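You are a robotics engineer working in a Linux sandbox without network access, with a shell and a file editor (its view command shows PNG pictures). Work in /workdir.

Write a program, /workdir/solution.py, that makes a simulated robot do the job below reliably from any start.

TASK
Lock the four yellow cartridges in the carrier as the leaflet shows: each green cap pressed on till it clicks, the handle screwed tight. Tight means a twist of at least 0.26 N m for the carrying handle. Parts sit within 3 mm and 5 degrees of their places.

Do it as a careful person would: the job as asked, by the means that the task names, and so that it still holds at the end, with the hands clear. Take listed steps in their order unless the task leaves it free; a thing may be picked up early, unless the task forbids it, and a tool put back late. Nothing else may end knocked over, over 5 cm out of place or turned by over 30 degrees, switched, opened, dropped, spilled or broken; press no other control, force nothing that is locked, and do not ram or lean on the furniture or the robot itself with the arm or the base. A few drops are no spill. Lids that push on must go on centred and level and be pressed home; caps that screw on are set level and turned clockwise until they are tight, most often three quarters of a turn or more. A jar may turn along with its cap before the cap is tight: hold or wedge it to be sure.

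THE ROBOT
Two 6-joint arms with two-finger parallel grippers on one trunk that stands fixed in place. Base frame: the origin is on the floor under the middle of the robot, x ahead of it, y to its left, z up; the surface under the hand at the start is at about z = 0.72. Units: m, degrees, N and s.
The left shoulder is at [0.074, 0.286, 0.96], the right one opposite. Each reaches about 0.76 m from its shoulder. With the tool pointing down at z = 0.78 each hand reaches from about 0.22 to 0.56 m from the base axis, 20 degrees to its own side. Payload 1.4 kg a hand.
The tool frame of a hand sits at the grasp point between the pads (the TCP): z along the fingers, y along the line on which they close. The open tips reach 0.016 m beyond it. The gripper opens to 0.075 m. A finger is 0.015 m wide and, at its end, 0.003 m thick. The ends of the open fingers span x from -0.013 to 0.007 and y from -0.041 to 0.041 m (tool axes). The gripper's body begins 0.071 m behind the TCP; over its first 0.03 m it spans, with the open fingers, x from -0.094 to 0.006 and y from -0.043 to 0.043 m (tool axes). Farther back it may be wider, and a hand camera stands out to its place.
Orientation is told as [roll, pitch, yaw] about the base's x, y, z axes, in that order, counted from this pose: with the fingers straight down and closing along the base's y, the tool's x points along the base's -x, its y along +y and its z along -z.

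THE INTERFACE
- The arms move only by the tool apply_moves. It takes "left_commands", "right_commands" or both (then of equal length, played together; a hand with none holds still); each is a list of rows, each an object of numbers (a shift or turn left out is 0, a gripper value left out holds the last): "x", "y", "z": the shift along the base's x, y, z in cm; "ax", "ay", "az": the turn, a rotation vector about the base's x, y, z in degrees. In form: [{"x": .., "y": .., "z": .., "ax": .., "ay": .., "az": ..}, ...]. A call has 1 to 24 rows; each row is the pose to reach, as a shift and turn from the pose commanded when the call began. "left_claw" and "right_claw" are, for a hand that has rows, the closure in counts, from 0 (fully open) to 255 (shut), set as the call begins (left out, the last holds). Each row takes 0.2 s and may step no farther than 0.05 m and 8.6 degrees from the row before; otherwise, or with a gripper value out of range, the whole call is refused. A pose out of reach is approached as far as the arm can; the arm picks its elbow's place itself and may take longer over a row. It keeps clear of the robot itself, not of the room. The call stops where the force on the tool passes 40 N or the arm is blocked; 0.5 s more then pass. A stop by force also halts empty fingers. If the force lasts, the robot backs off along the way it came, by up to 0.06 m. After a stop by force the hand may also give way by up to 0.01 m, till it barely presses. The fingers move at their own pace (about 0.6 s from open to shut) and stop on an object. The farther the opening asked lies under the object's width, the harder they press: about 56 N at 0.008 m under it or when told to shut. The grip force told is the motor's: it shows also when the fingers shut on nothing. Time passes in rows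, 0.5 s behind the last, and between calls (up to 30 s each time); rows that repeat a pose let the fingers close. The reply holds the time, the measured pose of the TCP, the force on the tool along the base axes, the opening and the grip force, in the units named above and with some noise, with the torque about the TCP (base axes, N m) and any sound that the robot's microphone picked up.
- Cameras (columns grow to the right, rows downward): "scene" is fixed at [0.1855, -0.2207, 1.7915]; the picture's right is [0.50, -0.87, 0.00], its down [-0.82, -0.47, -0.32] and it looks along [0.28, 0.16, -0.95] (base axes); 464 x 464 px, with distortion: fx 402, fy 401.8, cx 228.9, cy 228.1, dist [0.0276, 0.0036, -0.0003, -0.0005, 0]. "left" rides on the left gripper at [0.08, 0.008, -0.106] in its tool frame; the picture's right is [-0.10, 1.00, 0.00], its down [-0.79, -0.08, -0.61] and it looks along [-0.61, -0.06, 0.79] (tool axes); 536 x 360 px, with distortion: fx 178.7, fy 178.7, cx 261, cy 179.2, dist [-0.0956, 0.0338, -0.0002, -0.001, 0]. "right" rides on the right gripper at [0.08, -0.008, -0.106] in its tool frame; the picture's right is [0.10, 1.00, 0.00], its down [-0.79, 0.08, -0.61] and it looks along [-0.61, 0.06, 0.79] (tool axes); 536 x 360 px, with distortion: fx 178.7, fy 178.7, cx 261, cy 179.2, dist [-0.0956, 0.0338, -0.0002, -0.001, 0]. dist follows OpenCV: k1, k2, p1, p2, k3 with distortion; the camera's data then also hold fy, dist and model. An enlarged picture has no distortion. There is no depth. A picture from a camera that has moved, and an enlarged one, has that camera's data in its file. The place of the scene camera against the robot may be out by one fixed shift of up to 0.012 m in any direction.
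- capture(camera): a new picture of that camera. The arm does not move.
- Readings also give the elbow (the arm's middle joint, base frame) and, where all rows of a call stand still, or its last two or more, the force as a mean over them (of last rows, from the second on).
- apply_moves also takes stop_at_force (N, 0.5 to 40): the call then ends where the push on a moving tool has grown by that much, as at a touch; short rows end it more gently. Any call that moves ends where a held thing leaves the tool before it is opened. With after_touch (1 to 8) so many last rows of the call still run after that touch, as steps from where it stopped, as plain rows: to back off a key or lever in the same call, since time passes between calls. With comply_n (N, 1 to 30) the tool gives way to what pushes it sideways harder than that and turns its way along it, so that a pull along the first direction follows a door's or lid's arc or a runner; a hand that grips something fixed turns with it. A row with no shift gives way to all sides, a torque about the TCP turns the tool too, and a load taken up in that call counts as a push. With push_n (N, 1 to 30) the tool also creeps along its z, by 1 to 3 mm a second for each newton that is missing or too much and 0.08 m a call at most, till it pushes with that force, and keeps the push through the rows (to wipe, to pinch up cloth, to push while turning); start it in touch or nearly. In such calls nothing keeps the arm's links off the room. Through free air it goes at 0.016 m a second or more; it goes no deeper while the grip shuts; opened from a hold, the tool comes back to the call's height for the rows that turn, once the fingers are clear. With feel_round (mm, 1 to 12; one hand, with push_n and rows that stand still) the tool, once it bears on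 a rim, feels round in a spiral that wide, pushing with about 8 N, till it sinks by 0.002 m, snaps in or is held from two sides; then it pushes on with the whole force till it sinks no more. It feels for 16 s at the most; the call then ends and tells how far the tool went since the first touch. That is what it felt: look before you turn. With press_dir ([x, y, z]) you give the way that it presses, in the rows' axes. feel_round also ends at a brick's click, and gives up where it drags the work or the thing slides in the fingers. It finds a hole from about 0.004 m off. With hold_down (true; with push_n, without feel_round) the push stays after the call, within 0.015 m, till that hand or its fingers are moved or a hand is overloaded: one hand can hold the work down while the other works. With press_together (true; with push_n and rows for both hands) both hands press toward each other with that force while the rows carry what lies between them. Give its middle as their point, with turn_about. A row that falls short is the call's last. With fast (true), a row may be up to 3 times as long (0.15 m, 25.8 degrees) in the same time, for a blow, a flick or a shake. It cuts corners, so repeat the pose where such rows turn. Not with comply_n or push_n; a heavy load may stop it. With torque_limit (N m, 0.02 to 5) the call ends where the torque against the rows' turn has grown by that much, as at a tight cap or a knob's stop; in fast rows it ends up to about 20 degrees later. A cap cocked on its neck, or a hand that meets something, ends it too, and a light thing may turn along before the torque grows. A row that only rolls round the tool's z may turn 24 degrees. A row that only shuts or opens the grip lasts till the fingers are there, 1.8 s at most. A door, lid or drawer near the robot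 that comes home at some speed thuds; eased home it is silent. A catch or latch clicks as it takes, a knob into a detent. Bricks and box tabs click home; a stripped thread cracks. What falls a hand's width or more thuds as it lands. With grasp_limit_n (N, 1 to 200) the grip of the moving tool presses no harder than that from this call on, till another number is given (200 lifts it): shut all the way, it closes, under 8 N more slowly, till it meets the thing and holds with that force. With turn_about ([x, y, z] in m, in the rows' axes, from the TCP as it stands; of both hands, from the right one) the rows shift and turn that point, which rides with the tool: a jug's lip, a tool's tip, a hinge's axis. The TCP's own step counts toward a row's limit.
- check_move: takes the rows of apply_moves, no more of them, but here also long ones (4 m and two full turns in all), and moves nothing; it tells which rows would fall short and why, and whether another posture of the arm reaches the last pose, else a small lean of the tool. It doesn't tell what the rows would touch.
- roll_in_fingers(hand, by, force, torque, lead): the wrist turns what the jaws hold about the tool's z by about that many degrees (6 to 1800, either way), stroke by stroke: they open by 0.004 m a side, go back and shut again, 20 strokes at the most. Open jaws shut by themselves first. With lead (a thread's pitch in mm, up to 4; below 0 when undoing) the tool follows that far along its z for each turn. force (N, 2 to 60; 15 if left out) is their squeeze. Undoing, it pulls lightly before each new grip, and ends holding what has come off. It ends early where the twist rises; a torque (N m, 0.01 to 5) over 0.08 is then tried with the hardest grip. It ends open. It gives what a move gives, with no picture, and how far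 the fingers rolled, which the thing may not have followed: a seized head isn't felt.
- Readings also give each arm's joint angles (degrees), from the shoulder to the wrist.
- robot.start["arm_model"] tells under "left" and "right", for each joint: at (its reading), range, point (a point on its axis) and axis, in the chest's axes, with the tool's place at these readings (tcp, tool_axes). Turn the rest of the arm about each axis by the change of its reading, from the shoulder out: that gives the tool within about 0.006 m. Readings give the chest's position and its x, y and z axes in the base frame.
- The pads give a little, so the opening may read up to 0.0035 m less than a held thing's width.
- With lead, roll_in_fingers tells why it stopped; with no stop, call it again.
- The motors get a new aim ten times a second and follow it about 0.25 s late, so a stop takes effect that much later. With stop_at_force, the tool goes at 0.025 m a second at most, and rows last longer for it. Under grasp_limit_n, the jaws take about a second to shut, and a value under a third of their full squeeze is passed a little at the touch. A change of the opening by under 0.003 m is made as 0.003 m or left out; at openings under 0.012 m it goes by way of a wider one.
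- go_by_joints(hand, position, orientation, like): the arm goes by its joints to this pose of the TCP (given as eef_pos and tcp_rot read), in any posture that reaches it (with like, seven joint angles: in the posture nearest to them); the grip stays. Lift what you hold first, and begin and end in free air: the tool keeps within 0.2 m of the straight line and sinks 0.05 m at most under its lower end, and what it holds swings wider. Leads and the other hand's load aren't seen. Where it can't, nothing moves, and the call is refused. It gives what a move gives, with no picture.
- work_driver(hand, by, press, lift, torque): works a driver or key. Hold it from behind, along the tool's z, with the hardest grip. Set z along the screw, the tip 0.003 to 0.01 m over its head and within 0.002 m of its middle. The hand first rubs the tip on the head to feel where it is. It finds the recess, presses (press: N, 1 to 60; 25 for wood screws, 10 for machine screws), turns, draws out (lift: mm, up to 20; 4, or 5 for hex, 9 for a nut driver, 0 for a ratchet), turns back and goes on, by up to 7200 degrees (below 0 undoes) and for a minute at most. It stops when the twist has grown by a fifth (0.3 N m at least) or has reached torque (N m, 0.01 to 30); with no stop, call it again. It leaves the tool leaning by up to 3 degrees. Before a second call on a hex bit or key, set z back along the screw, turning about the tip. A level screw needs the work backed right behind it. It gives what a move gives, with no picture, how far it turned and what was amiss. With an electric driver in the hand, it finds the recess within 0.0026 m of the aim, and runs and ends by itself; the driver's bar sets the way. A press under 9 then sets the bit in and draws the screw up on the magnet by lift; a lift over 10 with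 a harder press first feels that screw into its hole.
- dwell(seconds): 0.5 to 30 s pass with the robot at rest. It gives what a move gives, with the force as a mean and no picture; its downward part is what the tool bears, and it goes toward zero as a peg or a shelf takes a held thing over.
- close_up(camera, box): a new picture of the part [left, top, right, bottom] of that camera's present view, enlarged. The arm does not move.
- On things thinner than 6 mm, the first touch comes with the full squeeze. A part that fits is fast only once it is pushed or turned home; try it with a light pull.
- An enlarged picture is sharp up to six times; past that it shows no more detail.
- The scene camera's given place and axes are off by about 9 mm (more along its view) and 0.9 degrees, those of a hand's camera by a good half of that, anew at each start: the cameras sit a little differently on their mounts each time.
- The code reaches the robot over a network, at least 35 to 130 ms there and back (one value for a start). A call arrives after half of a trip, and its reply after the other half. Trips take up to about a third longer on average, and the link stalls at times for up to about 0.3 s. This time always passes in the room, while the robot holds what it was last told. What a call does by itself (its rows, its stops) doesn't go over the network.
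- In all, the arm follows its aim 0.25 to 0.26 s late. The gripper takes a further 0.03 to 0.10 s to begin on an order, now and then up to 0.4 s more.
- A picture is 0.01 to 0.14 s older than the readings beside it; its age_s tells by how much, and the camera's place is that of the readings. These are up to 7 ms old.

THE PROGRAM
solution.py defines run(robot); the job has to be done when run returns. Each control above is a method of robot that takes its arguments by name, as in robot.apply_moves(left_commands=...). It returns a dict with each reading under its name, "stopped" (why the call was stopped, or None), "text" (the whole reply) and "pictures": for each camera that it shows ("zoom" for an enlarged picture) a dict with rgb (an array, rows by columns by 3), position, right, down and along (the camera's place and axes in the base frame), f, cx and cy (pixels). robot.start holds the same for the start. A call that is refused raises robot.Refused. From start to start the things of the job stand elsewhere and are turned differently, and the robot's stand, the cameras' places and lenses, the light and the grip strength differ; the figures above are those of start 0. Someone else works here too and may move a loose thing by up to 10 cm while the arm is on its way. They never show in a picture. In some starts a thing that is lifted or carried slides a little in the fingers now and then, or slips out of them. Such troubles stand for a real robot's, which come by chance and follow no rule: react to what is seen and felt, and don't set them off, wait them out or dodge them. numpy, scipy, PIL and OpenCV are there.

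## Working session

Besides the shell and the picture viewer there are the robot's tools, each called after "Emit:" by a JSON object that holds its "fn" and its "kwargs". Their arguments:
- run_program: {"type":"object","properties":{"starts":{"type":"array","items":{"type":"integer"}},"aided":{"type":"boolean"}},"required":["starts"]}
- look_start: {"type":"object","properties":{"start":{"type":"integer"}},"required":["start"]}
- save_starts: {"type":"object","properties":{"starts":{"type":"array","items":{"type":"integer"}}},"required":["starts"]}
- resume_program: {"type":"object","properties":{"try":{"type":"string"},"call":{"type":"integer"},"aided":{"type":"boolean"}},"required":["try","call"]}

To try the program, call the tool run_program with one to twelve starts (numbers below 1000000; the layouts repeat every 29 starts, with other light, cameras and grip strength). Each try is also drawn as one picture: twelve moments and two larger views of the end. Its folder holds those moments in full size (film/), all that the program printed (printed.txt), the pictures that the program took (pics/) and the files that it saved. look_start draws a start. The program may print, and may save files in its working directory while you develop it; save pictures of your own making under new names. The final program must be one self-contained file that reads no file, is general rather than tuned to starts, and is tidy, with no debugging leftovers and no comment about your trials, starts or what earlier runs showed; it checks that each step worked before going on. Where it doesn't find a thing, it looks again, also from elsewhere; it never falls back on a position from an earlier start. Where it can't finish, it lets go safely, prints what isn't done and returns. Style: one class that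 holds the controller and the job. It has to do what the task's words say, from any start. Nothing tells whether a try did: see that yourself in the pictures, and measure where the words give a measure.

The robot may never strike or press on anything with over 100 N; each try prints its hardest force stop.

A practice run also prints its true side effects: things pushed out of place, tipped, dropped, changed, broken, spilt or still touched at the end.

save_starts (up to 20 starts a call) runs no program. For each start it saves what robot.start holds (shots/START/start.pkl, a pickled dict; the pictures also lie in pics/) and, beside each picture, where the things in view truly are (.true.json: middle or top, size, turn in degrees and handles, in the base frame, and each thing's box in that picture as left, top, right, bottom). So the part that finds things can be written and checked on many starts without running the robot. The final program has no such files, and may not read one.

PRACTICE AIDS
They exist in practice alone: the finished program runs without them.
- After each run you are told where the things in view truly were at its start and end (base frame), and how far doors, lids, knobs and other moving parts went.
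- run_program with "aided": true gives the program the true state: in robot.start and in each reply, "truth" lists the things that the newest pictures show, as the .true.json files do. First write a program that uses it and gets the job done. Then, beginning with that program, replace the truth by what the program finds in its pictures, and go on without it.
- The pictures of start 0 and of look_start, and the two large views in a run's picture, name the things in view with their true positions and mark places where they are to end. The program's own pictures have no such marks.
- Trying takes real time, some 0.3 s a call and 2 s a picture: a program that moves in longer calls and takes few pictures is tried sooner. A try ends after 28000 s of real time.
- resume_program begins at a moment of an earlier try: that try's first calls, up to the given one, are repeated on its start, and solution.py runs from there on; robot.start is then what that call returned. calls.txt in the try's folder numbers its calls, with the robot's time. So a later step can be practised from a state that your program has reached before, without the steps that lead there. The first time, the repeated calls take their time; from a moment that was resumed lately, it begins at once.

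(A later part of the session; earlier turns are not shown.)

```bash
cd /workdir/my; cat src/50_find.py
```

```text
    # ------------------------------------------------------------ finding things

    def inside_board(self, places):
        """How far places (x, y) lie within the rim of the board."""
        if self.board is None:
            return np.ones(np.shape(places)[:-1])
        return (BOARD_HALF - np.abs((places - self.board[:2, 3]) @ self.board[:2, :2])).min(-1)

    def floor(self, places):
        return np.where(self.inside_board(places) > 0, BOARD_TOP, TABLE_TOP)

    def floors(self, place):
        """The heights at which a thing may rest at about this place, the likelier first."""
        return [self.floor(place), TABLE_TOP + BOARD_TOP - self.floor(place)][:1 + (abs(self.inside_board(place)) < RIM)]

    def at_rim(self, thing):
        return thing.on is None and abs(self.inside_board(self.middle(thing)[:2])) < RIM

    def may_tip(self, thing):
        return thing.kind in SMALL and self.at_rim(thing) and not stands(thing.pose)

    def footing(self, thing):
        """Least gap between a thing and the table or board, and how it changes with the unknowns."""
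        skin = apply(inv(self.board) @ thing.pose @ twist(np.vstack([np.zeros(6), 1e-5 * np.eye(6)])), thing.kind.skin)
        gaps = np.min([block_distance(box, apply(inv(box.at), skin)) for box in SURROUNDINGS[:2]], (0, 2))
        slopes = np.zeros(len(self.covariance))
        slopes[thing.slots] = (gaps[1:] - gaps[0]) / 1e-5
        return gaps[0], slopes

    def uncovered(self, view, things):
        """Mask of the pixels in which neither the robot nor one of these things shows."""
        camera = self.camera(view)[0]
        mask = np.ones(view.image.shape[:2], np.uint8)
        shapes = [corners for corners, _ in self.robot_in(view, camera)]
        shapes += [apply(inv(camera) @ self.pose(thing), block_skin(box)) for thing in things for box in thing.kind.blocks]
        for corners in shapes:
            corners = corners[corners[:, 2] > 0.25 * norm(corners, axis=1)]
            if len(corners) > 2:
                cv2.fillConvexPoly(mask, cv2.convexHull(project(view, corners).astype(np.int32)), 0)
        return cv2.erode(mask, np.ones((3, 3))).astype(np.float32)

    def overhead(self, views, masks, colour, height):
        """Map of the table: how well the views agree on a colour at a height over it."""
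        points = np.dstack([TABLE_CELLS, self.floor(TABLE_CELLS) + height])
        total, weight = 0, 0.4
        for view, mask in zip(views, masks):
            camera = self.camera(view)[0]
            pixels = project(view, apply(inv(camera), points))
            seen = sample(mask, pixels, cv2.BORDER_CONSTANT) * ramp(norm(points - camera[:3, 3], axis=2), 0.95, 0.55)
            total, weight = total + seen * sample(np.ascontiguousarray(view.like[..., colour]), pixels), weight + seen
        return (total / weight).astype(np.float32)

    def guesses(self, kind, rest, views, known=()):
        """Places where a part may rest in this way, likeliest first: each a score and the poses that fit there."""
        masks = [self.uncovered(view, known) for view in views]
        if kind is CARTRIDGE:  # its steel top may hide all of its yellow
            masks = [mask * (1 - 0.8 * view.like[..., STEEL]) for mask, view in zip(masks, views)]
        height = apply(rest, kind.middle)[0, 2]
        levels = {0: 1} if height < 0.06 else {-0.13: -0.3, -0.07: 0.4, 0: 0.4, 0.06: 0.4, 0.13: -0.3}
        evidence = sum(weight * self.overhead(views, masks, kind.colour, height + h) for h, weight in levels.items())
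        poses, filters = zip(*footprints(kind, rest))
        scores = np.array([cv2.filter2D(evidence, -1, kernel, borderType=cv2.BORDER_CONSTANT) for kernel in filters])
        if self.board is not None:  # neither beyond the table nor in the leaflet's pictures
            x, y = np.moveaxis((TABLE_CELLS - self.board[:2, 3]) @ self.board[:2, :2], -1, 0)
            scores *= (np.abs(y) < 0.52) & (x > -0.25) & (x < np.where(y > 0.01, 0.35, 0.21))
        for _ in range(6):
            best = np.unravel_index(scores.argmax(), scores.shape)
            if scores[best] < 0.2:
                break
            near = norm(TABLE_CELLS - TABLE_CELLS[best[1:]], axis=2) < np.ptp(kind.skin, axis=0).min() / 2 + 0.01
            places, rivals, chosen = TABLE_CELLS[near], scores[:, near], []
            for i in np.argsort(-rivals.max(1)):
                if rivals[i].max() > 0.8 * scores[best] and all(pose[:3, 2] @ poses[i][:3, 2] < 0.5 for pose in chosen):
                    chosen.append(shift(*places[rivals[i].argmax()]) @ poses[i])
            yield scores[best], [shift(z=top) @ pose for pose in chosen[:3]
                                 for top in self.floors(pose[:2, 3])[:1 + (kind is CAP)]]
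            scores[:, near] = 0

    def rest(self, thing, pose, spread):
        """Believe that a thing rests at about this pose. At the board's rim its height and tilt are open."""
        thing.on, thing.pose = None, pose
        tilt = 0.15 if stands(pose) else 15 if self.at_rim(thing) else 2 if thing.kind in SMALL else 0.5
        unsure = self.may_tip(thing) if thing.kind in SMALL else self.at_rim(thing) or thing.kind is YOKE
        height = 10 if unsure else 0.4
        self.believe(thing, None, pose, (tilt, tilt, 6), (spread, spread, height))

    def snapshot(self):
        return (self.covariance.copy(), [arm.errors.copy() for arm in self.arms],
                [(thing, thing.on, thing.pose, thing.match, thing.shown) for thing in self.things])

    def restore(self, snapshot):
        self.covariance = snapshot[0].copy()
        for arm, errors in zip(self.arms, snapshot[1]):
            arm.errors = errors.copy()
        for thing, *state in snapshot[2]:
            thing.on, thing.pose, thing.match, thing.shown = state

    def by_showing(self, thing, views):
        """The views that show a thing, those that show most of it first."""
        shown = [sum(len(seen.edges.points) for seen in self.sightings(view, [thing])) for view in views]
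        return [views[i] for i in np.argsort(shown)[::-1] if shown[i]]

    def painted(self, thing, view):
        """The share of a thing's patch in a view that has its paints, and the area of that patch in pixels."""
        camera = self.camera(view)[0]
        pose = inv(camera) @ self.pose(thing)
        skin = apply(pose, thing.kind.skin)
        skin = skin[:, :2] / np.maximum(skin[:, 2:], 0.03)
        low, high = skin.min(0) - 0.01, skin.max(0) + 0.01
        rays = np.c_[np.array(list(product(*np.linspace(low, high, 70).T))), np.ones(4900)]
        depth, paint = cast([(pose, thing.kind)], rays)
        others = [(inv(camera) @ self.pose(other), other.kind) for other in self.things if other is not thing]
        pixels = project(view, rays)[None]
        like = np.choose(paint, [sample(np.ascontiguousarray(view.like[..., i]), pixels)[0] for i in range(6)])
        like = np.maximum(like, 0.5 * (paint == STEEL))  # steel may mirror any colour
        seen = sample(self.uncovered(view, []), pixels, cv2.BORDER_CONSTANT)[0] * (depth < cast(others, rays)[0])
        return (like @ seen + 0.5) / (seen.sum() + 1), seen.sum() * np.prod((high - low) * view.focal) / 4900

    def likeliest(self, thing, view):
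        """Of all the ways in which a small thing can rest near its place, those whose outlines suit a view best."""
        kind, place, to_camera = thing.kind, self.middle(thing)[:2], inv(self.camera(view)[0])
        like = cv2.GaussianBlur(view.like[..., kind.colour], (0, 0), 1)
        clear = self.uncovered(view, [other for other in self.things if other is not thing])
        steps, ranked = shift(*np.array(list(product(np.arange(-12, 13) * 2 * MM, repeat=2))).T), []
        rests = [(top, rest) for rest in kind.rests for top in self.floors(place)[:1 + stands(rest)]]
        for height, rest in rests + [(TABLE_TOP, rest) for rest in PROPS if kind is HANDLE and self.at_rim(thing)]:
            trials = []
            for pose in shift(*place, height) @ turnings(kind, rest, 2):
                edges = visible_edges(view, to_camera @ pose, kind, [(to_camera @ pose, kind)], [])
                if (outer := ~edges.inner).any():
                    pixels = project(view, apply(to_camera @ steps @ pose, edges.points[outer]))
                    band = edges.normals[outer] * max(2, 2 * MM * view.focal[0] / norm((to_camera @ pose)[:3, 3]))
                    contrast = sample(like, pixels - band) - sample(like, pixels + band)
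                    scores = (sample(clear, pixels, cv2.BORDER_CONSTANT) * (contrast - 0.2)).sum(1)
                    trials.append((scores.max(), steps[scores.argmax()] @ pose))
            ranked += [pose for _, pose in sorted(trials, key=lambda trial: -trial[0])[:2]]
        return ranked

    def best_fit(self, thing, poses, views, spread):
        """Fit a resting thing from each of some rival poses. Gives the best fit: its match and the beliefs after it."""
        before, trials = self.snapshot(), []
        for pose in poses:
            self.rest(thing, pose, spread)
            matches = []
            for view in self.by_showing(thing, views)[:4]:
                self.absorb(view, [thing])
                matches += [thing.match] if thing.match is not None else []
            fill = sum((share - 0.4) * area for share, area in (self.painted(thing, view) for view in views))
            match = sum(matches) / (len(matches) + (0.4 if thing.kind in SMALL else 0.1))
            trials.append(Record(match=match * (fill > 0), fill=fill, after=self.snapshot()))
            self.restore(before)
        self.note("rivals", thing, poses, trials)
        least = max(FAIR_MATCH, 0.75 * max(trial.match for trial in trials))
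        return max(trials, key=lambda trial: (trial.match > least, trial.fill))

    def find(self, thing, views, spread=8):
        """Search the views for a lost thing, among what isn't one of the known things."""
        known, fits = list(self.things), []
        self.things.append(thing)
        for _, poses in chain.from_iterable(self.guesses(thing.kind, rest, views, known) for rest in thing.kind.rests):
            if thing.kind is HANDLE:
                self.rest(thing, poses[0], spread)
                poses += [pose for view in self.by_showing(thing, views)[:1] for pose in self.likeliest(thing, view)]
            fits.append(self.best_fit(thing, poses, views, spread))
            if fits[-1].match > (0.6 if thing.kind is HANDLE else FAIR_MATCH):  # shadows can look much like the handle
                break
        best = max(fits, key=lambda fit: fit.match, default=None)
        if best and best.match > FAIR_MATCH:
            self.restore(best.after)
            self.lost.remove(thing)
        else:
            self.things.remove(thing)
        return thing in self.things

    def find_all(self, views):
        failed = set()
        for thing in list(self.lost):
            if thing.kind.name not in failed and not self.find(thing, views):
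                failed.add(thing.kind.name)

    def find_carrier(self, views):
        """Find the carrier in the single view that shows it best, as the arms are not yet known well."""
        best = [max([score for score, _ in self.guesses(CARRIER, EYE, [view])], default=0) for view in views]
        for i in np.argsort(best)[::-1]:
            if self.find(self.carrier, [views[i]], 25):
                for view in self.by_showing(self.carrier, views[:i] + views[i + 1:]):
                    self.absorb(view, [self.carrier])
                return True
        return False

    def lose(self, thing):
        """Give up a thing's pose, and keep clear of where it may be now."""
        if thing in self.lost:
            return
        height = np.ptp(thing.kind.skin[:, 2]) / MM
        thing.zone = [drum(100 + np.abs(thing.kind.skin[:, :2]).max() / MM, 0, height,
                           shift(*self.middle(thing)[:2], BOARD_TOP))]
        thing.on = thing.seat = thing.match = None
        thing.told, thing.votes = False, 0
        self.things.remove(thing)
        self.lost.append(thing)

    def refit(self, views):
        """Go through the views once more with all known things, giving less weight to the first fits."""
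        self.covariance[:60, :60] += np.diag(np.tile(0.2 * ERROR_SPREAD, 2) ** 2)
        for thing in self.things:
            self.doubt(thing, (0, 0, 1), (3, 3, 0))
        for view in views:
            self.fade_wander(view.arm, 1)
            self.absorb(view, self.things)

    def note(self, *what):
        pass
```

```bash
cd /workdir/my; cat src/60_move.py
```

```text
    # ------------------------------------------------------------ keeping clear

    def obstacles(self, skip=()):
        blocks = self.body + self.furniture + [box for thing in self.lost for box in thing.zone]
        for thing in self.things:
            if thing not in skip and thing.on not in self.arms:
                pose = self.pose(thing)
                blocks += [Record(half=box.half, corner=box.corner, at=pose @ box.at) for box in thing.kind.blocks]
        return blocks

    def clearance(self, arm, joints, blocks, opening=None, laden=False, other=None):
        """Least gap to the blocks, the other arm and the arm itself for each row of joint angles."""
        points, radii = self.balls(arm, joints, opening)
        beside, beside_radii = self.balls(self.other(arm), other)
        own = np.full(len(joints), np.inf)
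        if laden and arm.held:
            skin = apply(self.true_links(arm, joints)[:, 6] @ arm.held.pose, arm.held.kind.skin)
            points, radii = np.concatenate([points, skin], 1), np.r_[radii, np.zeros(skin.shape[1])]
        few = np.flatnonzero((radii > 0.02) | (np.arange(len(radii)) % 4 == 0))
        gaps = cdist(points[:, few].reshape(-1, 3), beside[::2]) - beside_radii[::2]
        own = np.minimum(own, (gaps.min(1).reshape(len(joints), -1) - radii[few]).min(1) - 0.03)
        hand = few[few >= 12]
        gaps = norm(points[:, hand, None] - points[:, None, :4], axis=3).min(2) - radii[hand] - radii[0]
        least = np.minimum(np.minimum(own, gaps.min(1)), 0.06)
        x, y, z = (np.ascontiguousarray(points[..., i]) for i in range(3))
        for box in blocks:
            low, high = (box.at[:3, 3] + way * (np.abs(box.at[:3, :3]) @ box.half + 0.09) for way in (-1, 1))
            row, ball = np.nonzero((z < high[2]) & (x > low[0]) & (x < high[0]) & (y > low[1]) & (y < high[1]))
            if len(row):
                np.minimum.at(least, row, block_distance(box, apply(inv(box.at), points[row, ball])) - radii[ball])
        return least

    def trunk_gap(self, arm, joints, opening, push=0):
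        """How much nearer to its trunk the robot would let a hand come; it goes by the pose that is commanded."""
        balls = np.vstack([balls for _, balls in arm_lumps(arm.side, opening)[3:]])
        joints = joints + weight_torques(joints, [(6, 0 * UP, push / 9.81)]) / JOINT_STIFFNESS
        points = apply(self.commands(arm, joints), balls[:, :3])
        return (block_distance(self.body[0], apply(inv(self.body[0].at), points)) - balls[:, 3]).min(-1) - 5 * MM

    def room(self, arm, joints):
        return joint_room(joints - arm.errors[OFFSETS])

    def route(self, arm, goal, margin):
        """Corners in joint space of a way to the goal that keeps a margin, except near its ends. None if none is found.

        Two random trees grow from the ends, in turn by shifts of the tool and toward poses between the ends.
        """
        blocks, ends = self.obstacles(), np.array([self.true_joints(arm), goal])
        end_gaps, least_room = self.clearance(arm, ends, blocks, laden=True), min(0, self.room(arm, ends).min())

        def rays(starts, targets, longest=np.inf):
            """How far, as a share, each straight way is free."""
            lengths = norm((targets - starts) * JOINT_LEVERS, axis=1) + 1e-9
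            count = int(min(lengths.max(), longest) / 0.014) + 2
            shares = np.minimum(1, longest / lengths)[:, None] * np.arange(count + 1) / count
            joints = (starts[:, None] + shares[:, 1:, None] * (targets - starts)[:, None]).reshape(-1, 6)
            away = norm((joints[:, None] - ends) * JOINT_LEVERS, axis=2)
            wanted = np.minimum((end_gaps - 2 * MM + 3 * margin * away).min(1), margin)
            fine = (self.clearance(arm, joints, blocks, laden=True) > wanted) & (self.room(arm, joints) > least_room - DEG)
            return shares[np.arange(len(starts)), fine.reshape(len(starts), -1).cumprod(1).sum(1)]

        def shortened(way):
            corners = [0]
            while corners[-1] < len(way) - 1:
                here = corners[-1]
                later = np.arange(len(way) - 1, here, -1)
                corners.append(later[((rays(way[[here] * len(later)], way[later]) == 1) | (later == here + 1)).argmax()])
            return way[corners]

        nodes, parents, trees, tried = ends, [None, None], np.array([0, 1]), set()
        for _ in range(25):
            ours, theirs = np.flatnonzero(trees == 0), np.flatnonzero(trees == 1)
            spans = cdist(nodes[ours] * JOINT_LEVERS, nodes[theirs] * JOINT_LEVERS)
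            spans[[i in tried for i in ours]] += 0.3
            spans[:, [j in tried for j in theirs]] += 0.3
            pairs = np.unravel_index(np.argsort(spans, None)[:40:10], spans.shape)
            pairs = np.c_[ours[pairs[0]], theirs[pairs[1]]]
            tried.update(pairs.ravel())
            for way in pairs[rays(*nodes[pairs.T]) == 1].tolist():
                while parents[way[0]] is not None:
                    way.insert(0, parents[way[0]])
                while parents[way[-1]] is not None:
                    way.append(parents[way[-1]])
                return shortened(nodes[way])
            for tree, members in enumerate((ours, theirs)):
                stops = between(*self.true_links(arm, ends)[:, 6], self.random.uniform(0, 1, 12))
                stops = turn(Z, self.random.normal(0, 0.4, 12)) @ twist(self.random.normal(0, 0.15, (12, 6))) @ stops
                stops[:, :3, 3] = self.random.uniform([0.2, -0.35, 0.85], [0.6, 0.35, 1.25], (12, 3))
                targets = self.solve(arm, stops)
                starts = members[cdist(targets * JOINT_LEVERS, nodes[members] * JOINT_LEVERS).argmin(1)]
                movers = np.r_[starts, starts[:4]]
                shifts = frame(self.random.normal([0, 0, 0.05], 0.05, (len(movers), 3)))
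                targets = np.vstack([targets, self.solve(arm, shifts @ self.true_links(arm, nodes[movers])[:, 6])])
                starts = np.r_[starts, movers]
                steps = rays(nodes[starts], targets, 0.12)[:, None] * (targets - nodes[starts])
                grown = norm(steps * JOINT_LEVERS, axis=1) > 0.02
                nodes = np.vstack([nodes, (nodes[starts] + steps)[grown]])
                parents += list(starts[grown])
                trees = np.r_[trees, np.full(grown.sum(), tree)]
        return None

    # ------------------------------------------------------------ moving

    def loaded(self, arm, joints):
        """Joint angles to command so that the soft joints, under their load, come to these readings."""
        return joints - weight_torques(joints, [arm.load]) / JOINT_STIFFNESS

    def command(self, arm, joints):
        joints = np.clip(self.loaded(arm, joints) + arm.lag, JOINT_LOW - JOINT_RESERVE, JOINT_HIGH + JOINT_RESERVE)
        return arm.shoulder @ link_poses(joints)[..., 6, :, :]

    def bear(self, arm, force, place=None):
        """From the next move on, carry a weight at a place in the tool frame; below zero, press down there."""
        arm.load = (6, arm.load[1] if place is None else place, force / 9.81)

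    def commands(self, arm, joints):
        """Poses to command for true joint angles."""
        sag = arm.errors[SOFTNESS] * weight_torques(joints, LINK_MASSES + [arm.load])
        return self.command(arm, joints - arm.errors[OFFSETS] - sag)

    def send(self, arm, joints, **options):
        return self.play(arm, self.commands(arm, joints), **options)

    def play(self, arm, commands, touching=False, step=0.048, **options):
        """Move through commanded poses. A hand that touches something may be stopped; gives the reason."""
        poses, before = [], arm.aim
        for pose in commands:
            way = untwist(inv(before) @ pose)
            parts = int(max(norm(way[:3]) / (8.2 * DEG), norm(way[3:]) / step)) + 1
            poses += list(between(before, pose, np.arange(1, parts + 1) / parts))
            before = pose
        for poses in np.array_split(np.array(poses), (len(poses) + 23) // 24):
            shifts = (poses[:, :3, 3] - arm.aim[:3, 3]) * 100
            turns = untwist(poses @ inv(arm.aim))[:, :3] / DEG
            rows = [dict(zip(("x", "y", "z", "ax", "ay", "az"), row)) for row in np.c_[shifts, turns].tolist()]
            self.read(self.robot.apply_moves(**{arm.name + "_commands": rows}, **options))
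            stopped, barred = self.reply["stopped"], re.search(BARRED, self.reply["text"])
            if barred and not stopped:
                stopped, last = "kept off the robot's own body", poses[int(barred[1]) - 1]
                arm.aim = between(last, arm.aim, min(1, float(barred[2]) / (norm((last - arm.aim)[:3, 3]) + 1e-6)))
            else:
                arm.aim = arm.reading if stopped else poses[-1]
            self.check_hold(arm)
            if stopped and not touching:
                raise RuntimeError(f"the {arm.name} arm was {stopped}")
            if stopped:
                return stopped
        if not touching:
            arm.lag = (joints_for(inv(arm.shoulder) @ arm.aim) - self.loaded(arm, arm.joints)).clip(-MOST_LAG, MOST_LAG)
        return None

    def check_hold(self, arm):
        if arm.held and arm.opening < 0.5 * arm.width:
            thing, arm.held = arm.held, None
            self.lose(thing)
            self.bear(arm, 0)
            raise RuntimeError(f"the {thing.kind.name} slipped out of the fingers")

    def fingers(self, arm, opening):
        closure = round(255 * (1 - np.clip(opening / FULL_OPENING, 0, 1)))
        self.read(self.robot.apply_moves(**{arm.name + "_commands": [{"x": 0.0}], arm.name + "_claw": closure}))

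    def glide(self, arm, goal, step=0.015, **options):
        """Go straight to a true pose of the tool."""
        start = self.tool(arm)
        way = untwist(inv(start) @ goal)
        rows = int(max(norm(way[3:]), 0.25 * norm(way[:3])) / step) + 1
        return self.send(arm, self.solve(arm, between(start, goal, np.arange(1, rows + 1) / rows)), step=1.5 * step, **options)

    def settle(self, arm, goal, way=UP, within=0.7 * MM, tries=4):
        """Work the tool against the joints' friction onto the line through a pose along a way."""
        for _ in range(tries):
            miss = goal[:3, 3] - self.tool(arm)[:3, 3]
            if norm(np.cross(miss, way)) < within and abs(miss @ way) < 3 * within:
                break
            self.glide(arm, between(self.tool(arm), goal, 0.8))

    def travel(self, arm, goal):
        """Go to true joint angles on a free way, more slowly where it is narrow. False if there is none."""
        for margin in (0.022, 0.016, 0.01):
            corners = self.route(arm, goal, margin)
            if corners is not None:
                break
        else:
            return False
        line = np.vstack([np.linspace(a, b, int(norm((b - a) * JOINT_LEVERS) / 0.008) + 2)[1:]
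                          for a, b in zip(corners, corners[1:])])
        line = np.vstack([corners[0], line])
        tools = self.true_links(arm, line)[:, 6]
        steps = untwist(inv(tools[:-1]) @ tools[1:])
        lengths = np.maximum(norm(steps[:, 3:], axis=1), 0.33 * norm(steps[:, :3], axis=1))
        from_end = np.minimum(np.cumsum(lengths), np.cumsum(lengths[::-1])[::-1])
        gaps = self.clearance(arm, line[1:], self.obstacles(), laden=True)
        pace = np.clip(np.minimum(0.008 + 0.8 * gaps, 0.012 + 0.7 * from_end), 0.008, 0.035 if arm.held else 0.045)
        clock = np.r_[0, np.cumsum(lengths / pace)]
        ticks = np.linspace(0, clock[-1], int(clock[-1]) + 2)[1:]
        self.send(arm, np.column_stack([np.interp(ticks, clock, angles) for angles in line.T]))
        self.rebase(arm)
        return True

    def rebase(self, arm):
        """Reckon further commands from where a free arm has come to rest."""
        arm.lag = 0
        arm.aim = self.command(arm, arm.joints)

    def reach(self, arm, tool):
        return self.room(arm, self.solve(arm, tool)) > -3 * DEG and self.travel(arm, self.solve(arm, tool))

    def park(self, arm):
        return np.abs(arm.joints - PARKED).max() < 4 * DEG or self.travel(arm, self.true_joints(arm) - arm.joints + PARKED)
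```

```bash
cd /workdir/my; sed -n 1,215p src/70_hands.py
```

```text
    # ------------------------------------------------------------ looking again

    def matched(self, thing):
        """Share of the outlines of a thing and of what rides on it that matched last; NaN if too little showed."""
        shown = [other for other in self.things if thing in (other, other.on) and other.match is not None]
        total = sum(other.shown for other in shown)
        return sum(other.shown * other.match for other in shown) / total if total > 12 else np.nan

    def reconsider(self, thing, views, trials, pivot=None):
        """Fit a thing, with what rides on it, anew in trials, each a start and its doubts. Only a much better fit is kept."""
        before = best = self.snapshot()
        match, small = self.matched(thing), thing.kind in SMALL
        if match < (FAIR_MATCH if small else 0.8):
            wanted, paint = max(match + 0.17, 0.55), self.painted(thing, views[0])[0] + (0.02 if small else -0.01)
            for thing.pose, turns, shifts in trials:
                self.doubt(thing, turns, shifts, pivot)
                for view in views:
                    self.absorb(view, [other for other in self.things if thing in (other, other.on)])
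                if self.matched(thing) > wanted and self.painted(thing, views[0])[0] > paint:
                    best, wanted = self.snapshot(), self.matched(thing) + 0.08
                self.restore(before)
                if wanted > 0.9:
                    break
            self.restore(best)
            self.note("reconsider", thing, match)

    def gone(self, thing, view):
        return self.matched(thing) < 0.25 and self.painted(thing, view)[0] < 0.3

    def review(self, view):
        """Learn from a view. What it doesn't show at its place is sought in it anew, first nearby."""
        self.doubt(self.carrier, (0, 0, 0.2), (0.4, 0.4, 0))
        self.absorb(view, self.things)
        large = [thing for thing in self.things if thing.on is None and thing.kind not in SMALL]
        for thing in [thing for thing in large if self.matched(thing) < 0.4]:
            self.reconsider(thing, [view], [(thing.pose, (0, 0, 8), (15, 15, 0))])
            if thing is not self.carrier and self.gone(thing, view):
                self.note("gone", thing)
                self.lose(thing)
        self.find_all([view])

    def enlarge(self, arm, things):
        """Learn from an enlarged view of some things. Gives it in a list, which is empty if they show large already."""
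        things = [thing for thing in things if thing in self.things]
        if not things:
            return []
        to_camera = inv(self.tool(arm) @ arm.view.mount @ twist(arm.errors[MOUNT]))
        points = np.vstack([apply(to_camera @ self.pose(thing), thing.kind.skin) for thing in things])
        size = np.array(arm.view.image.shape[1::-1])
        pixels = project(arm.view, points).clip(0, size)
        share = max(*(np.ptp(pixels, axis=0) + 24) / size, 0.275 * MM * arm.view.focal[0] / points[:, 2].mean(), 1 / 6)
        if share > 0.8:
            return []
        corner = np.clip((pixels.min(0) + pixels.max(0) - share * size) / 2, 0, (1 - share) * size)
        view, earlier = self.picture(arm, [*corner, *(corner + share * size)]), [thing.match for thing in self.things]
        self.absorb(view, self.things)
        for thing, match in zip(self.things, earlier):
            thing.match = match if thing.match is None else thing.match
        return [view]

    def ringed(self, view, pose, clear):
        """How clearly (-1 to 1) a cartridge at this pose before the camera shows the rings round its valve."""
        points, light = apply(pose, VALVE), np.log(view.image.sum(2) + 30)
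        pixels, fine = project(view, points)[None], MM * view.focal[0] / norm(points[0])
        detail = np.abs(cv2.GaussianBlur(light, (0, 0), 0.3 * fine) - cv2.GaussianBlur(light, (0, 0), 2.5 * fine))
        seen = sample(clear, pixels, cv2.BORDER_CONSTANT)[0] * (cast([(pose, CARTRIDGE)], points)[0] > 0.99)
        return np.mean(seen * (2 * ramp(sample(detail, pixels)[0], 0.03, 0.1) - 1))

    def hollow(self, view, pose, clear):
        """How clearly (-1 to 1) a cap at this pose before the camera shows a dark mouth within a light rim."""
        pixels = project(view, apply(pose, MOUTH))
        colours = sample(view.image, pixels)
        green, light = likeness(colours)[5:, :, GREEN] > 0.5, np.log(colours[..., 1] + 15)
        seen = green.any(0) * sample(clear, pixels, cv2.BORDER_CONSTANT).min(0)
        facing = ramp(pose[:3, 2] @ pose[:3, 3] / norm(pose[:3, 3]), 0.2, 0.4)
        return facing * np.mean(seen * (2 * ramp((light[5:] * green).max(0) - light[:5].mean(0), 0.15, 0.4) - 1))

    def weigh_ends(self, thing, view):
        """Vote on which way round a cartridge or a cap is, as their outlines hardly tell."""
        clear = self.uncovered(view, [other for other in self.things if other is not thing])
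        clear, to_camera = cv2.erode(clear, np.ones((15, 15))), inv(self.camera(view)[0])
        middle, marked = frame(self.middle(thing)), self.hollow if thing.kind is CAP else self.ringed
        flipped = middle @ turn(Z if lies(thing.pose) else X, np.pi) @ inv(middle) @ thing.pose
        thing.votes += marked(view, to_camera @ thing.pose, clear) - marked(view, to_camera @ flipped, clear)
        self.note("ends", thing, view, thing.votes)
        if thing.votes < 0:
            thing.votes = -thing.votes
            self.rest(thing, flipped, 3)

    def examine(self, thing, views):
        """Judge from close views if a loose thing is still there, and if it rests as it seemed to from afar."""
        self.reconsider(thing, views, [(thing.pose, (0, 0, 8), (12, 12, 0))])
        if self.gone(thing, views[0]):
            self.lose(thing)
            return
        if thing.kind in SMALL and self.matched(thing) < 0.7:
            before = thing.pose
            best = self.best_fit(thing, [before, *self.likeliest(thing, views[0])], views, 4)
            if best.match > FAIR_MATCH:
                self.restore(best.after)
            thing.votes *= before[:3, 2] @ thing.pose[:3, 2] > 0.7
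        if thing.kind is CAP or thing.kind is CARTRIDGE and lies(thing.pose):
            self.weigh_ends(thing, views[-1])

    def look(self, arm, *things):
        """Look with a hand camera, and once more enlarged at the given things."""
        view = self.picture(arm)
        self.review(view)
        views = [view] + self.enlarge(arm, things)
        self.note("look", arm, things, views)
        return views

    # ------------------------------------------------------------ choosing grasps

    def effort(self, arm, tools, thing, width, rise=EYE, push=0):
        """Cost of coming to, pushing at, rising from and leaving each of these tool poses; infinite if it can't be done."""
        back = thing.kind.approach
        stages = np.stack([tools, rise @ tools, tools @ shift(z=-0.4 * back), tools @ shift(z=-back)], -3)
        joints = self.solve(arm, stages)
        room = self.room(arm, joints).min(-1)
        cost, near = np.full(room.shape, np.inf), room > -(1 + self.daring) * DEG
        if near.any():
            gaps = self.clearance(arm, joints[near].reshape(-1, 6), self.obstacles([thing]), opening_for(width), other=PARKED)
            gap = (gaps.reshape(-1, 4) - np.array([0, 2, 2, 5]) * MM).min(1)
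            gap = np.minimum(gap, self.trunk_gap(arm, joints[near][:, ::2], opening_for(width)).min(1))
            strain = ramp(room[near], 20 * DEG, 0) ** 2 + 0.1 * (joints[near][:, 0, 4:] ** 2).sum(1)
            risk = 2 * ramp(gap, 18 * MM, 0) ** 2 + 24 * ramp(gap, 4 * MM, -6 * MM) + 24 * ramp(room[near], 2 * DEG, -4 * DEG)
            if push:
                risk += 4 * ramp(self.trunk_gap(arm, joints[near][:, 0], width, push), 0, -25 * MM)
            cost[near] = np.where(gap > -(1 + self.daring) * MM, strain + risk, np.inf)
        return cost

    def efforts(self, thing, place):
        """Table over arms, yaws and grasps of what it costs to hold a thing at a place."""
        kind = thing.kind
        tools = place.pose @ YAWS[:, None] @ kind.grasps
        usable = (kind.yaws | (place.period == 1))[:, None] & (tools[..., 2, 2] < 0.2)
        table = np.full((2,) + usable.shape, np.inf)
        for (row, arm), width in product(zip(table, self.arms), set(kind.widths)):
            some = usable & (kind.widths == width)
            row[some] = self.effort(arm, tools[some], thing, width, place.rise, place.push)
        lever = norm((tools[..., :3, 3] - apply(place.pose, kind.middle))[..., :2], axis=-1)
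        return table + (kind.mass * lever / 0.01) ** 2

    def resting(self, kind, pose):
        """A place on the board or table. A part may be put there turned by any multiple of the period."""
        return Record(pose=pose, rise=LIFT, push=0, period=kind.period, seat=None)

    def canted(self, kind, seat, aside=(0, 0)):
        """Move that leans a part in its seat outward, and shifts it outward and sideways."""
        pose = self.carrier.pose @ shift(*seat[:3, 3]) @ turn(Z, np.arctan2(seat[1, 3], seat[0, 3]))
        return pose @ shift(*aside) @ turn(Y, kind.cant) @ inv(pose)

    def seating(self, kind, seat):
        """A place on the carrier."""
        return Record(pose=self.carrier.pose @ seat, rise=shift(z=kind.hover) @ self.canted(kind, seat), push=kind.push,
                      period=kind.period if kind is YOKE else 1, seat=seat)

    def stops(self, thing):
        """Free places on the board where a thing can be put down to be grasped anew."""
        kind = thing.kind
        blocks = [box for box in self.obstacles([thing]) if box.at[2, 3] + box.half[2] > BOARD_TOP + 5 * MM]
        cells = TABLE_CELLS[::5, ::5]
        points = np.dstack([cells, np.full(cells.shape[:2], BOARD_TOP + 0.02)])
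        gaps = np.min([block_distance(box, apply(inv(box.at), points)) for box in blocks], 0).astype(np.float32)
        spots = cells[(self.inside_board(cells) > 0.02) & (cells[..., 0] > 0.25)]
        stretch = np.abs(norm(np.abs(spots) - [0.06, 0.3], axis=1) - 0.36)
        stops, rests, now = [], kind.rests, frame([0, 0, 0], self.pose(thing)[:3, :3])
        if kind is HANDLE and all(abs(lean(now) - lean(rest)) > 10 * DEG for rest in rests):  # propped up; it will settle
            rests = rests + [shift(*-apply(now, kind.middle)[0, :2], -apply(now, kind.skin)[:, 2].min()) @ now]
        for rest in rests:
            for pose in turnings(kind, rest, 3):
                skin = apply(pose, kind.skin)[:, :2]
                gap = sample(gaps, ((spots[:, None] + skin - cells[0, 0]) / (5 * CELL))[..., ::-1]).min(1)
                inside = self.inside_board(spots[:, None] + 0.6 * skin).min(1)
                merit = np.minimum(gap, 0.1) + np.minimum(inside, 0.05) - 0.3 * stretch
                merit[np.minimum(gap, inside) < 0.015] = -np.inf
                for side in (1, -1) * (3 if stands(rest) else 2):
                    best = (merit - (side * spots[:, 1] < 0)).argmax()
                    if merit[best] > -np.inf:
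                        stops.append(self.resting(kind, shift(*spots[best], BOARD_TOP) @ pose))
                        merit[norm(spots - spots[best], axis=1) < 0.1] = -np.inf
        return stops

    def plan(self, thing, goals, stops=(), direct=True):
        """The first leg of the cheapest way to bring a thing to one of the goals, perhaps by way of stops."""
        kind, places = thing.kind, [*goals, *stops]
        costs = np.where(kind.yaws[:, None], kind.costs, np.inf)
        tables = np.array([self.efforts(thing, place) for place in places])
        puts = np.array([np.min([np.roll(table, step, 1) for step in range(0, len(YAWS), place.period)], 0)
                         for table, place in zip(tables, places)])
        left = np.r_[np.zeros(len(goals)), np.full(len(stops), np.inf)][:, None, None, None]
        for _ in range(3 if stops else 0):
            onward = tables[len(goals):] + costs + (puts + left).min(0)
            left[len(goals):] = 3 + onward.min((1, 2, 3), keepdims=True)
        left[:len(goals)] = 0 if direct else np.inf
        takes = self.efforts(thing, self.resting(kind, self.pose(thing))) + costs
        for arm, tool in self.failed:
            unlike = norm((self.pose(thing) @ YAWS[:, None] @ kind.grasps - tool) * [1, 1, 1, 10], axis=(2, 3))
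            takes[self.arms.index(arm)] += 1.5 * ramp(unlike, 1.2, 0)
        total = takes + puts + left
        place, arm, yaw, grasp = np.unravel_index(total.argmin(), total.shape)
        return Record(thing=thing, goal=places[place], arm=self.arms[arm], grasp=YAWS[yaw] @ kind.grasps[grasp],
                      width=kind.widths[grasp], cost=total.min())

    # ------------------------------------------------------------ taking and putting

    def sees(self, thing):
        return (thing.match or 0) > FAIR_MATCH

    def approach(self, arm, thing, grasp, width):
        """Bring the open fingers round a thing, looking at it on the way."""
        kind = thing.kind
        self.park(self.other(arm))
        if abs(arm.opening - opening_for(width)) > 3 * MM:
```

```bash
cd /workdir/my; sed -n 216,430p src/70_hands.py
```

```text
            self.fingers(arm, opening_for(width))
        if not self.reach(arm, self.pose(thing) @ grasp @ shift(z=-kind.approach)):
            raise RuntimeError(f"no free way to the {kind.name}")
        planned = apply(self.pose(thing), np.outer([0, 1], kind.middle))
        for back in (0.4 * kind.approach, 0):
            if thing.on is None:
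                self.doubt(thing, (0, 0, 2), (3, 3, 0))
            views = self.look(arm, thing)
            if thing.on is None and thing in self.things:
                self.examine(thing, views)
                often = sum(norm(tool[:3, 3] - planned[1]) < 0.08 for _, tool in self.failed) > 2
                if back and not often and not self.sees(thing):
                    self.lose(thing)
            moved = norm(apply(self.pose(thing), np.outer([0, 1], kind.middle)) - planned, axis=1).max()
            if thing in self.lost or moved > 0.012:
                raise RuntimeError(f"the {kind.name} isn't where it was")
            goal = self.pose(thing) @ grasp @ shift(z=-back)
            self.glide(arm, goal, 0.012)
            self.settle(arm, goal, goal[:3, 2], 1.2 * MM)
        self.note("at grasp", arm, thing, goal)
        if norm((self.tool(arm) - goal)[:3, 3]) > 6 * MM:
            self.draw_back(arm, thing, arm.opening)
            raise RuntimeError(f"the hand doesn't get round the {kind.name}")

    def grip(self, arm, thing, grasp, width):
        """Close the fingers on a thing."""
        self.approach(arm, thing, grasp, width)
        off = untwist(inv(self.tool(arm)) @ self.pose(thing) @ grasp) * [0, 1, 0, 1, 0, 1]
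        self.fingers(arm, 0)
        if abs(arm.opening + 1.5 * MM - width) > 4 * MM:
            self.draw_back(arm, thing, opening_for(width))
            self.lose(thing)
            raise RuntimeError(f"the fingers missed the {thing.kind.name}")
        arm.held, arm.width, arm.origin = thing, width, self.resting(thing.kind, self.pose(thing))
        self.believe(thing, arm, twist(off) @ inv(grasp), (0.5, 0.7, 0.5), (0.7, 0.4, 0.7), np.zeros(3))

    def take(self, plan):
        """Grasp a thing and lift it."""
        arm = plan.arm
        self.note("plan", plan)
        self.failed.append((arm, self.pose(plan.thing) @ plan.grasp))  # until the thing is up
        self.grip(arm, plan.thing, plan.grasp, plan.width)
        self.hold_up(arm)
        self.glide(arm, shift(z=0.04) @ self.tool(arm), 0.01)
        self.failed.pop()
        self.inspect(arm)
        if norm((inv(plan.thing.pose) - plan.grasp)[:3, 3]) > 12 * MM:
            self.set_aside(arm, arm.origin)
            raise RuntimeError(f"the {plan.thing.kind.name} slid in the fingers")

    def inspect(self, arm):
        """See how the held thing sits in the fingers. If its outline fits badly, it may have slid or swung."""
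        thing, turns, shifts = arm.held, np.array([0.1, 2, 0.1]), np.array([2, 0.1, 2])
        self.doubt(thing, 0.15 * turns, 0.15 * shifts, np.zeros(3))
        views = self.look(arm, thing)
        down = -self.tool(arm)[2, :3] * [1, 0, 1] * thing.kind.middle[2]
        trials = [(thing.pose, scale * turns, scale * shifts) for scale in (1.5, 5, 12)]
        trials += [(frame(share * down) @ thing.pose, 1.5 * turns, 2 * shifts) for share in (0.15, 0.3, 0.45, 0.6)]
        self.reconsider(thing, views, trials, np.zeros(3))

    def carry(self, arm, goal):
        """Bring the held thing over a goal; gives the turn about the thing's axis that suits the arm there."""
        thing = arm.held
        self.park(self.other(arm))
        turns = turn(Z, np.arange(0, 360, 5 if goal.period == 1 else 10 * goal.period) * DEG)
        costs = self.effort(arm, self.over(arm, goal.pose @ turns), thing, arm.width, goal.rise, goal.push)
        for i in np.argsort(costs)[:3]:
            if np.isfinite(costs[i]) and self.reach(arm, goal.rise @ self.over(arm, goal.pose @ turns[i])):
                self.inspect(arm)
                return turns[i]
        return None

    def over(self, arm, seat, height=0):
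        """Pose of the tool that holds its thing at a height over a seat."""
        return shift(z=height) @ seat @ inv(arm.held.pose)

    def height(self, arm, seat):
        return (self.pose(arm.held) - seat)[2, 3]

    def lean_on(self, arm, force):
        """From the next move on, set the held thing's weight down and press it down with a force."""
        self.bear(arm, -force, arm.held.pose[:3, 3])

    def hold_up(self, arm):
        self.bear(arm, 9.81 * arm.held.kind.mass, apply(arm.held.pose, arm.held.kind.middle)[0])

    def descend(self, arm, seat, depth=-3 * MM):
        """Lower the held thing to a height over a seat, with a light push where it lags. False if it catches."""
        while (before := self.height(arm, seat)) > depth:
            self.hold_up(arm)
            self.glide(arm, self.over(arm, seat, max(before - 7 * MM, -3 * MM)), 0.003, touching=True)
            self.note("sink", arm, seat)
            if self.height(arm, seat) > max(before - 2 * MM, depth):
                self.lean_on(arm, 2.5)
                self.glide(arm, self.over(arm, seat, self.height(arm, seat)), 0.003, touching=True)
                self.note("sunk", arm, seat)
                if self.height(arm, seat) > max(before - 2.5 * MM, depth):
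                    return False
        return True

    def lift_off(self, arm, seat):
        """Lift the held thing clear of a seat. False if it sticks there."""
        kind = arm.held.kind
        self.hold_up(arm)
        tool = shift(z=kind.hover - self.height(arm, seat)) @ self.tool(arm)
        for more in (0, 12 * MM):
            self.glide(arm, shift(z=more) @ tool, 0.005, touching=True)
            if self.height(arm, seat) > kind.entry + 3 * MM:
                self.rebase(arm)
                break
        return self.height(arm, seat) > kind.entry

    def press(self, arm, seat, force, pull=np.zeros(2)):
        """Press the held thing into a seat, perhaps pulling it aside, but so briefly that the arm doesn't count as blocked."""
        tool, commands = self.over(arm, seat), []
        self.lean_on(arm, 0)
        while force > 5 and self.trunk_gap(arm, self.solve(arm, shift(*pull) @ tool), arm.opening, force) < -5 * MM:
            force -= 1
        for share in np.interp(np.arange(1, 18), [0, 7, 10, 17], [0, 1, 1, 0]):
            self.lean_on(arm, share * force)
            commands.append(self.commands(arm, self.solve(arm, shift(*share * pull) @ tool)))
        stopped = self.play(arm, commands, touching=True) or ""
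        if "blocked" in stopped:
            self.lean_on(arm, 0.1 * force)  # the robot now aims at the reading of the bent arm, which still presses
            self.rebase(arm)
        elif "body" in stopped:
            self.play(arm, commands[-1:], touching=True, step=0.015)
        self.note("press", arm, seat)

    def confirm(self, arm, seat, count):
        """Make sure that the held thing has found its way in: a cap must click, a cartridge set upright sink on."""
        if arm.held.kind is CAP:
            self.settle(arm, self.over(arm, seat, MM), tries=7)
            self.note("sunk", arm, seat)
            self.press(arm, seat, min(23 + 3 * count, 36))
            return self.clicked
        if arm.held.kind is CARTRIDGE:
            self.hold_up(arm)
            self.glide(arm, self.over(arm, seat, self.height(arm, seat) - 3 * MM), 0.004, touching=True)
            self.note("sink", arm, seat)
            return self.descend(arm, seat, 17 * MM)
        return True

    def enter(self, arm, spots):
        """Lower the held thing at one spot after the other until it enters. It gives up on what is too high for a seat."""
        kind = arm.held.kind
        self.glide(arm, self.over(arm, spots[0], kind.entry + 6 * MM), 0.004)
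        if self.height(arm, spots[0]) < kind.entry + 16 * MM:
            self.settle(arm, self.over(arm, spots[0], kind.entry + 4 * MM))
            for spot in spots:
                if self.descend(arm, spot, kind.entered):
                    return True
                if self.height(arm, spot) > kind.entry + 5 * MM:
                    break
        return False

    def sink(self, arm, seat):
        """Lower the held thing onto a seat again and again, each time where the way in is likeliest, until it is in."""
        kind, too_high, unfelt, drift = arm.held.kind, 0, np.ones(len(SPOTS)), np.zeros(2)
        self.look(self.other(arm), arm.held)  # from the side it shows what the hand's own camera judges least well
        for count in range(kind.pecks * kind.rounds):
            prior = np.exp(-(SPOTS ** 2).sum(1) / 2 / ((2 + count / 16) * kind.play) ** 2)
            aside, pose = SPOTS[(prior * unfelt).argmax()], self.carrier.pose @ seat
            spot = shift(*aside - drift) @ pose
            spots = [self.canted(kind, seat, nudge) @ spot for nudge in NUDGES] if kind.cant else [spot]
            if self.enter(arm, spots) and self.confirm(arm, spot, count):
                return
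            *miss, height = (self.pose(arm.held) - spots[-1])[:3, 3]
            touched = aside - drift + miss
            self.note("peck", aside, touched, height)
            unfelt *= 1 - 0.9 * np.exp(-((SPOTS - touched) ** 2).sum(1) / 2 / kind.play ** 2)
            drift += 0.4 * (miss - drift)
            if not self.lift_off(arm, pose) and self.height(arm, pose) < kind.entered:
                return
            if height > kind.entry + 5 * MM or (count + 1) % kind.pecks == 0:
                self.doubt(self.carrier, (0, 0, 1), (2, 2, 0))
                self.inspect(arm)
                self.look(self.other(arm), arm.held)
                unfelt **= 0.7
                too_high += height > kind.entry + 5 * MM
                if too_high > 2:
                    break
        raise RuntimeError(f"the {kind.name} doesn't go into its seat")

    def draw_back(self, arm, thing, opening):
        tool = self.tool(arm)
        self.fingers(arm, opening)
        self.glide(arm, tool @ shift(z=-thing.kind.approach), 0.012)

    def let_go(self, arm):
        """Take the load off the hand, open it, draw back and look at the thing."""
        thing, arm.held = arm.held, None
        self.bear(arm, 0)
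        self.glide(arm, self.tool(arm), 0.008, touching=True)
        self.draw_back(arm, thing, arm.width + 0.014)
        return self.look(arm, thing)

    def put_down(self, arm, stop):
        """Set the held thing down on the board. False if the arm can't bring it there."""
        thing, spin = arm.held, self.carry(arm, stop)
        if spin is None:
            return False
        self.glide(arm, self.over(arm, stop.pose @ spin, 7 * MM), 0.006)
        self.descend(arm, stop.pose @ spin)
        self.rest(thing, stop.pose @ spin, 3)
        thing.told = True
        views = self.let_go(arm)
        if thing in self.things:
            self.examine(thing, views)
        if not self.sees(thing):
            self.lose(thing)
        return True
```

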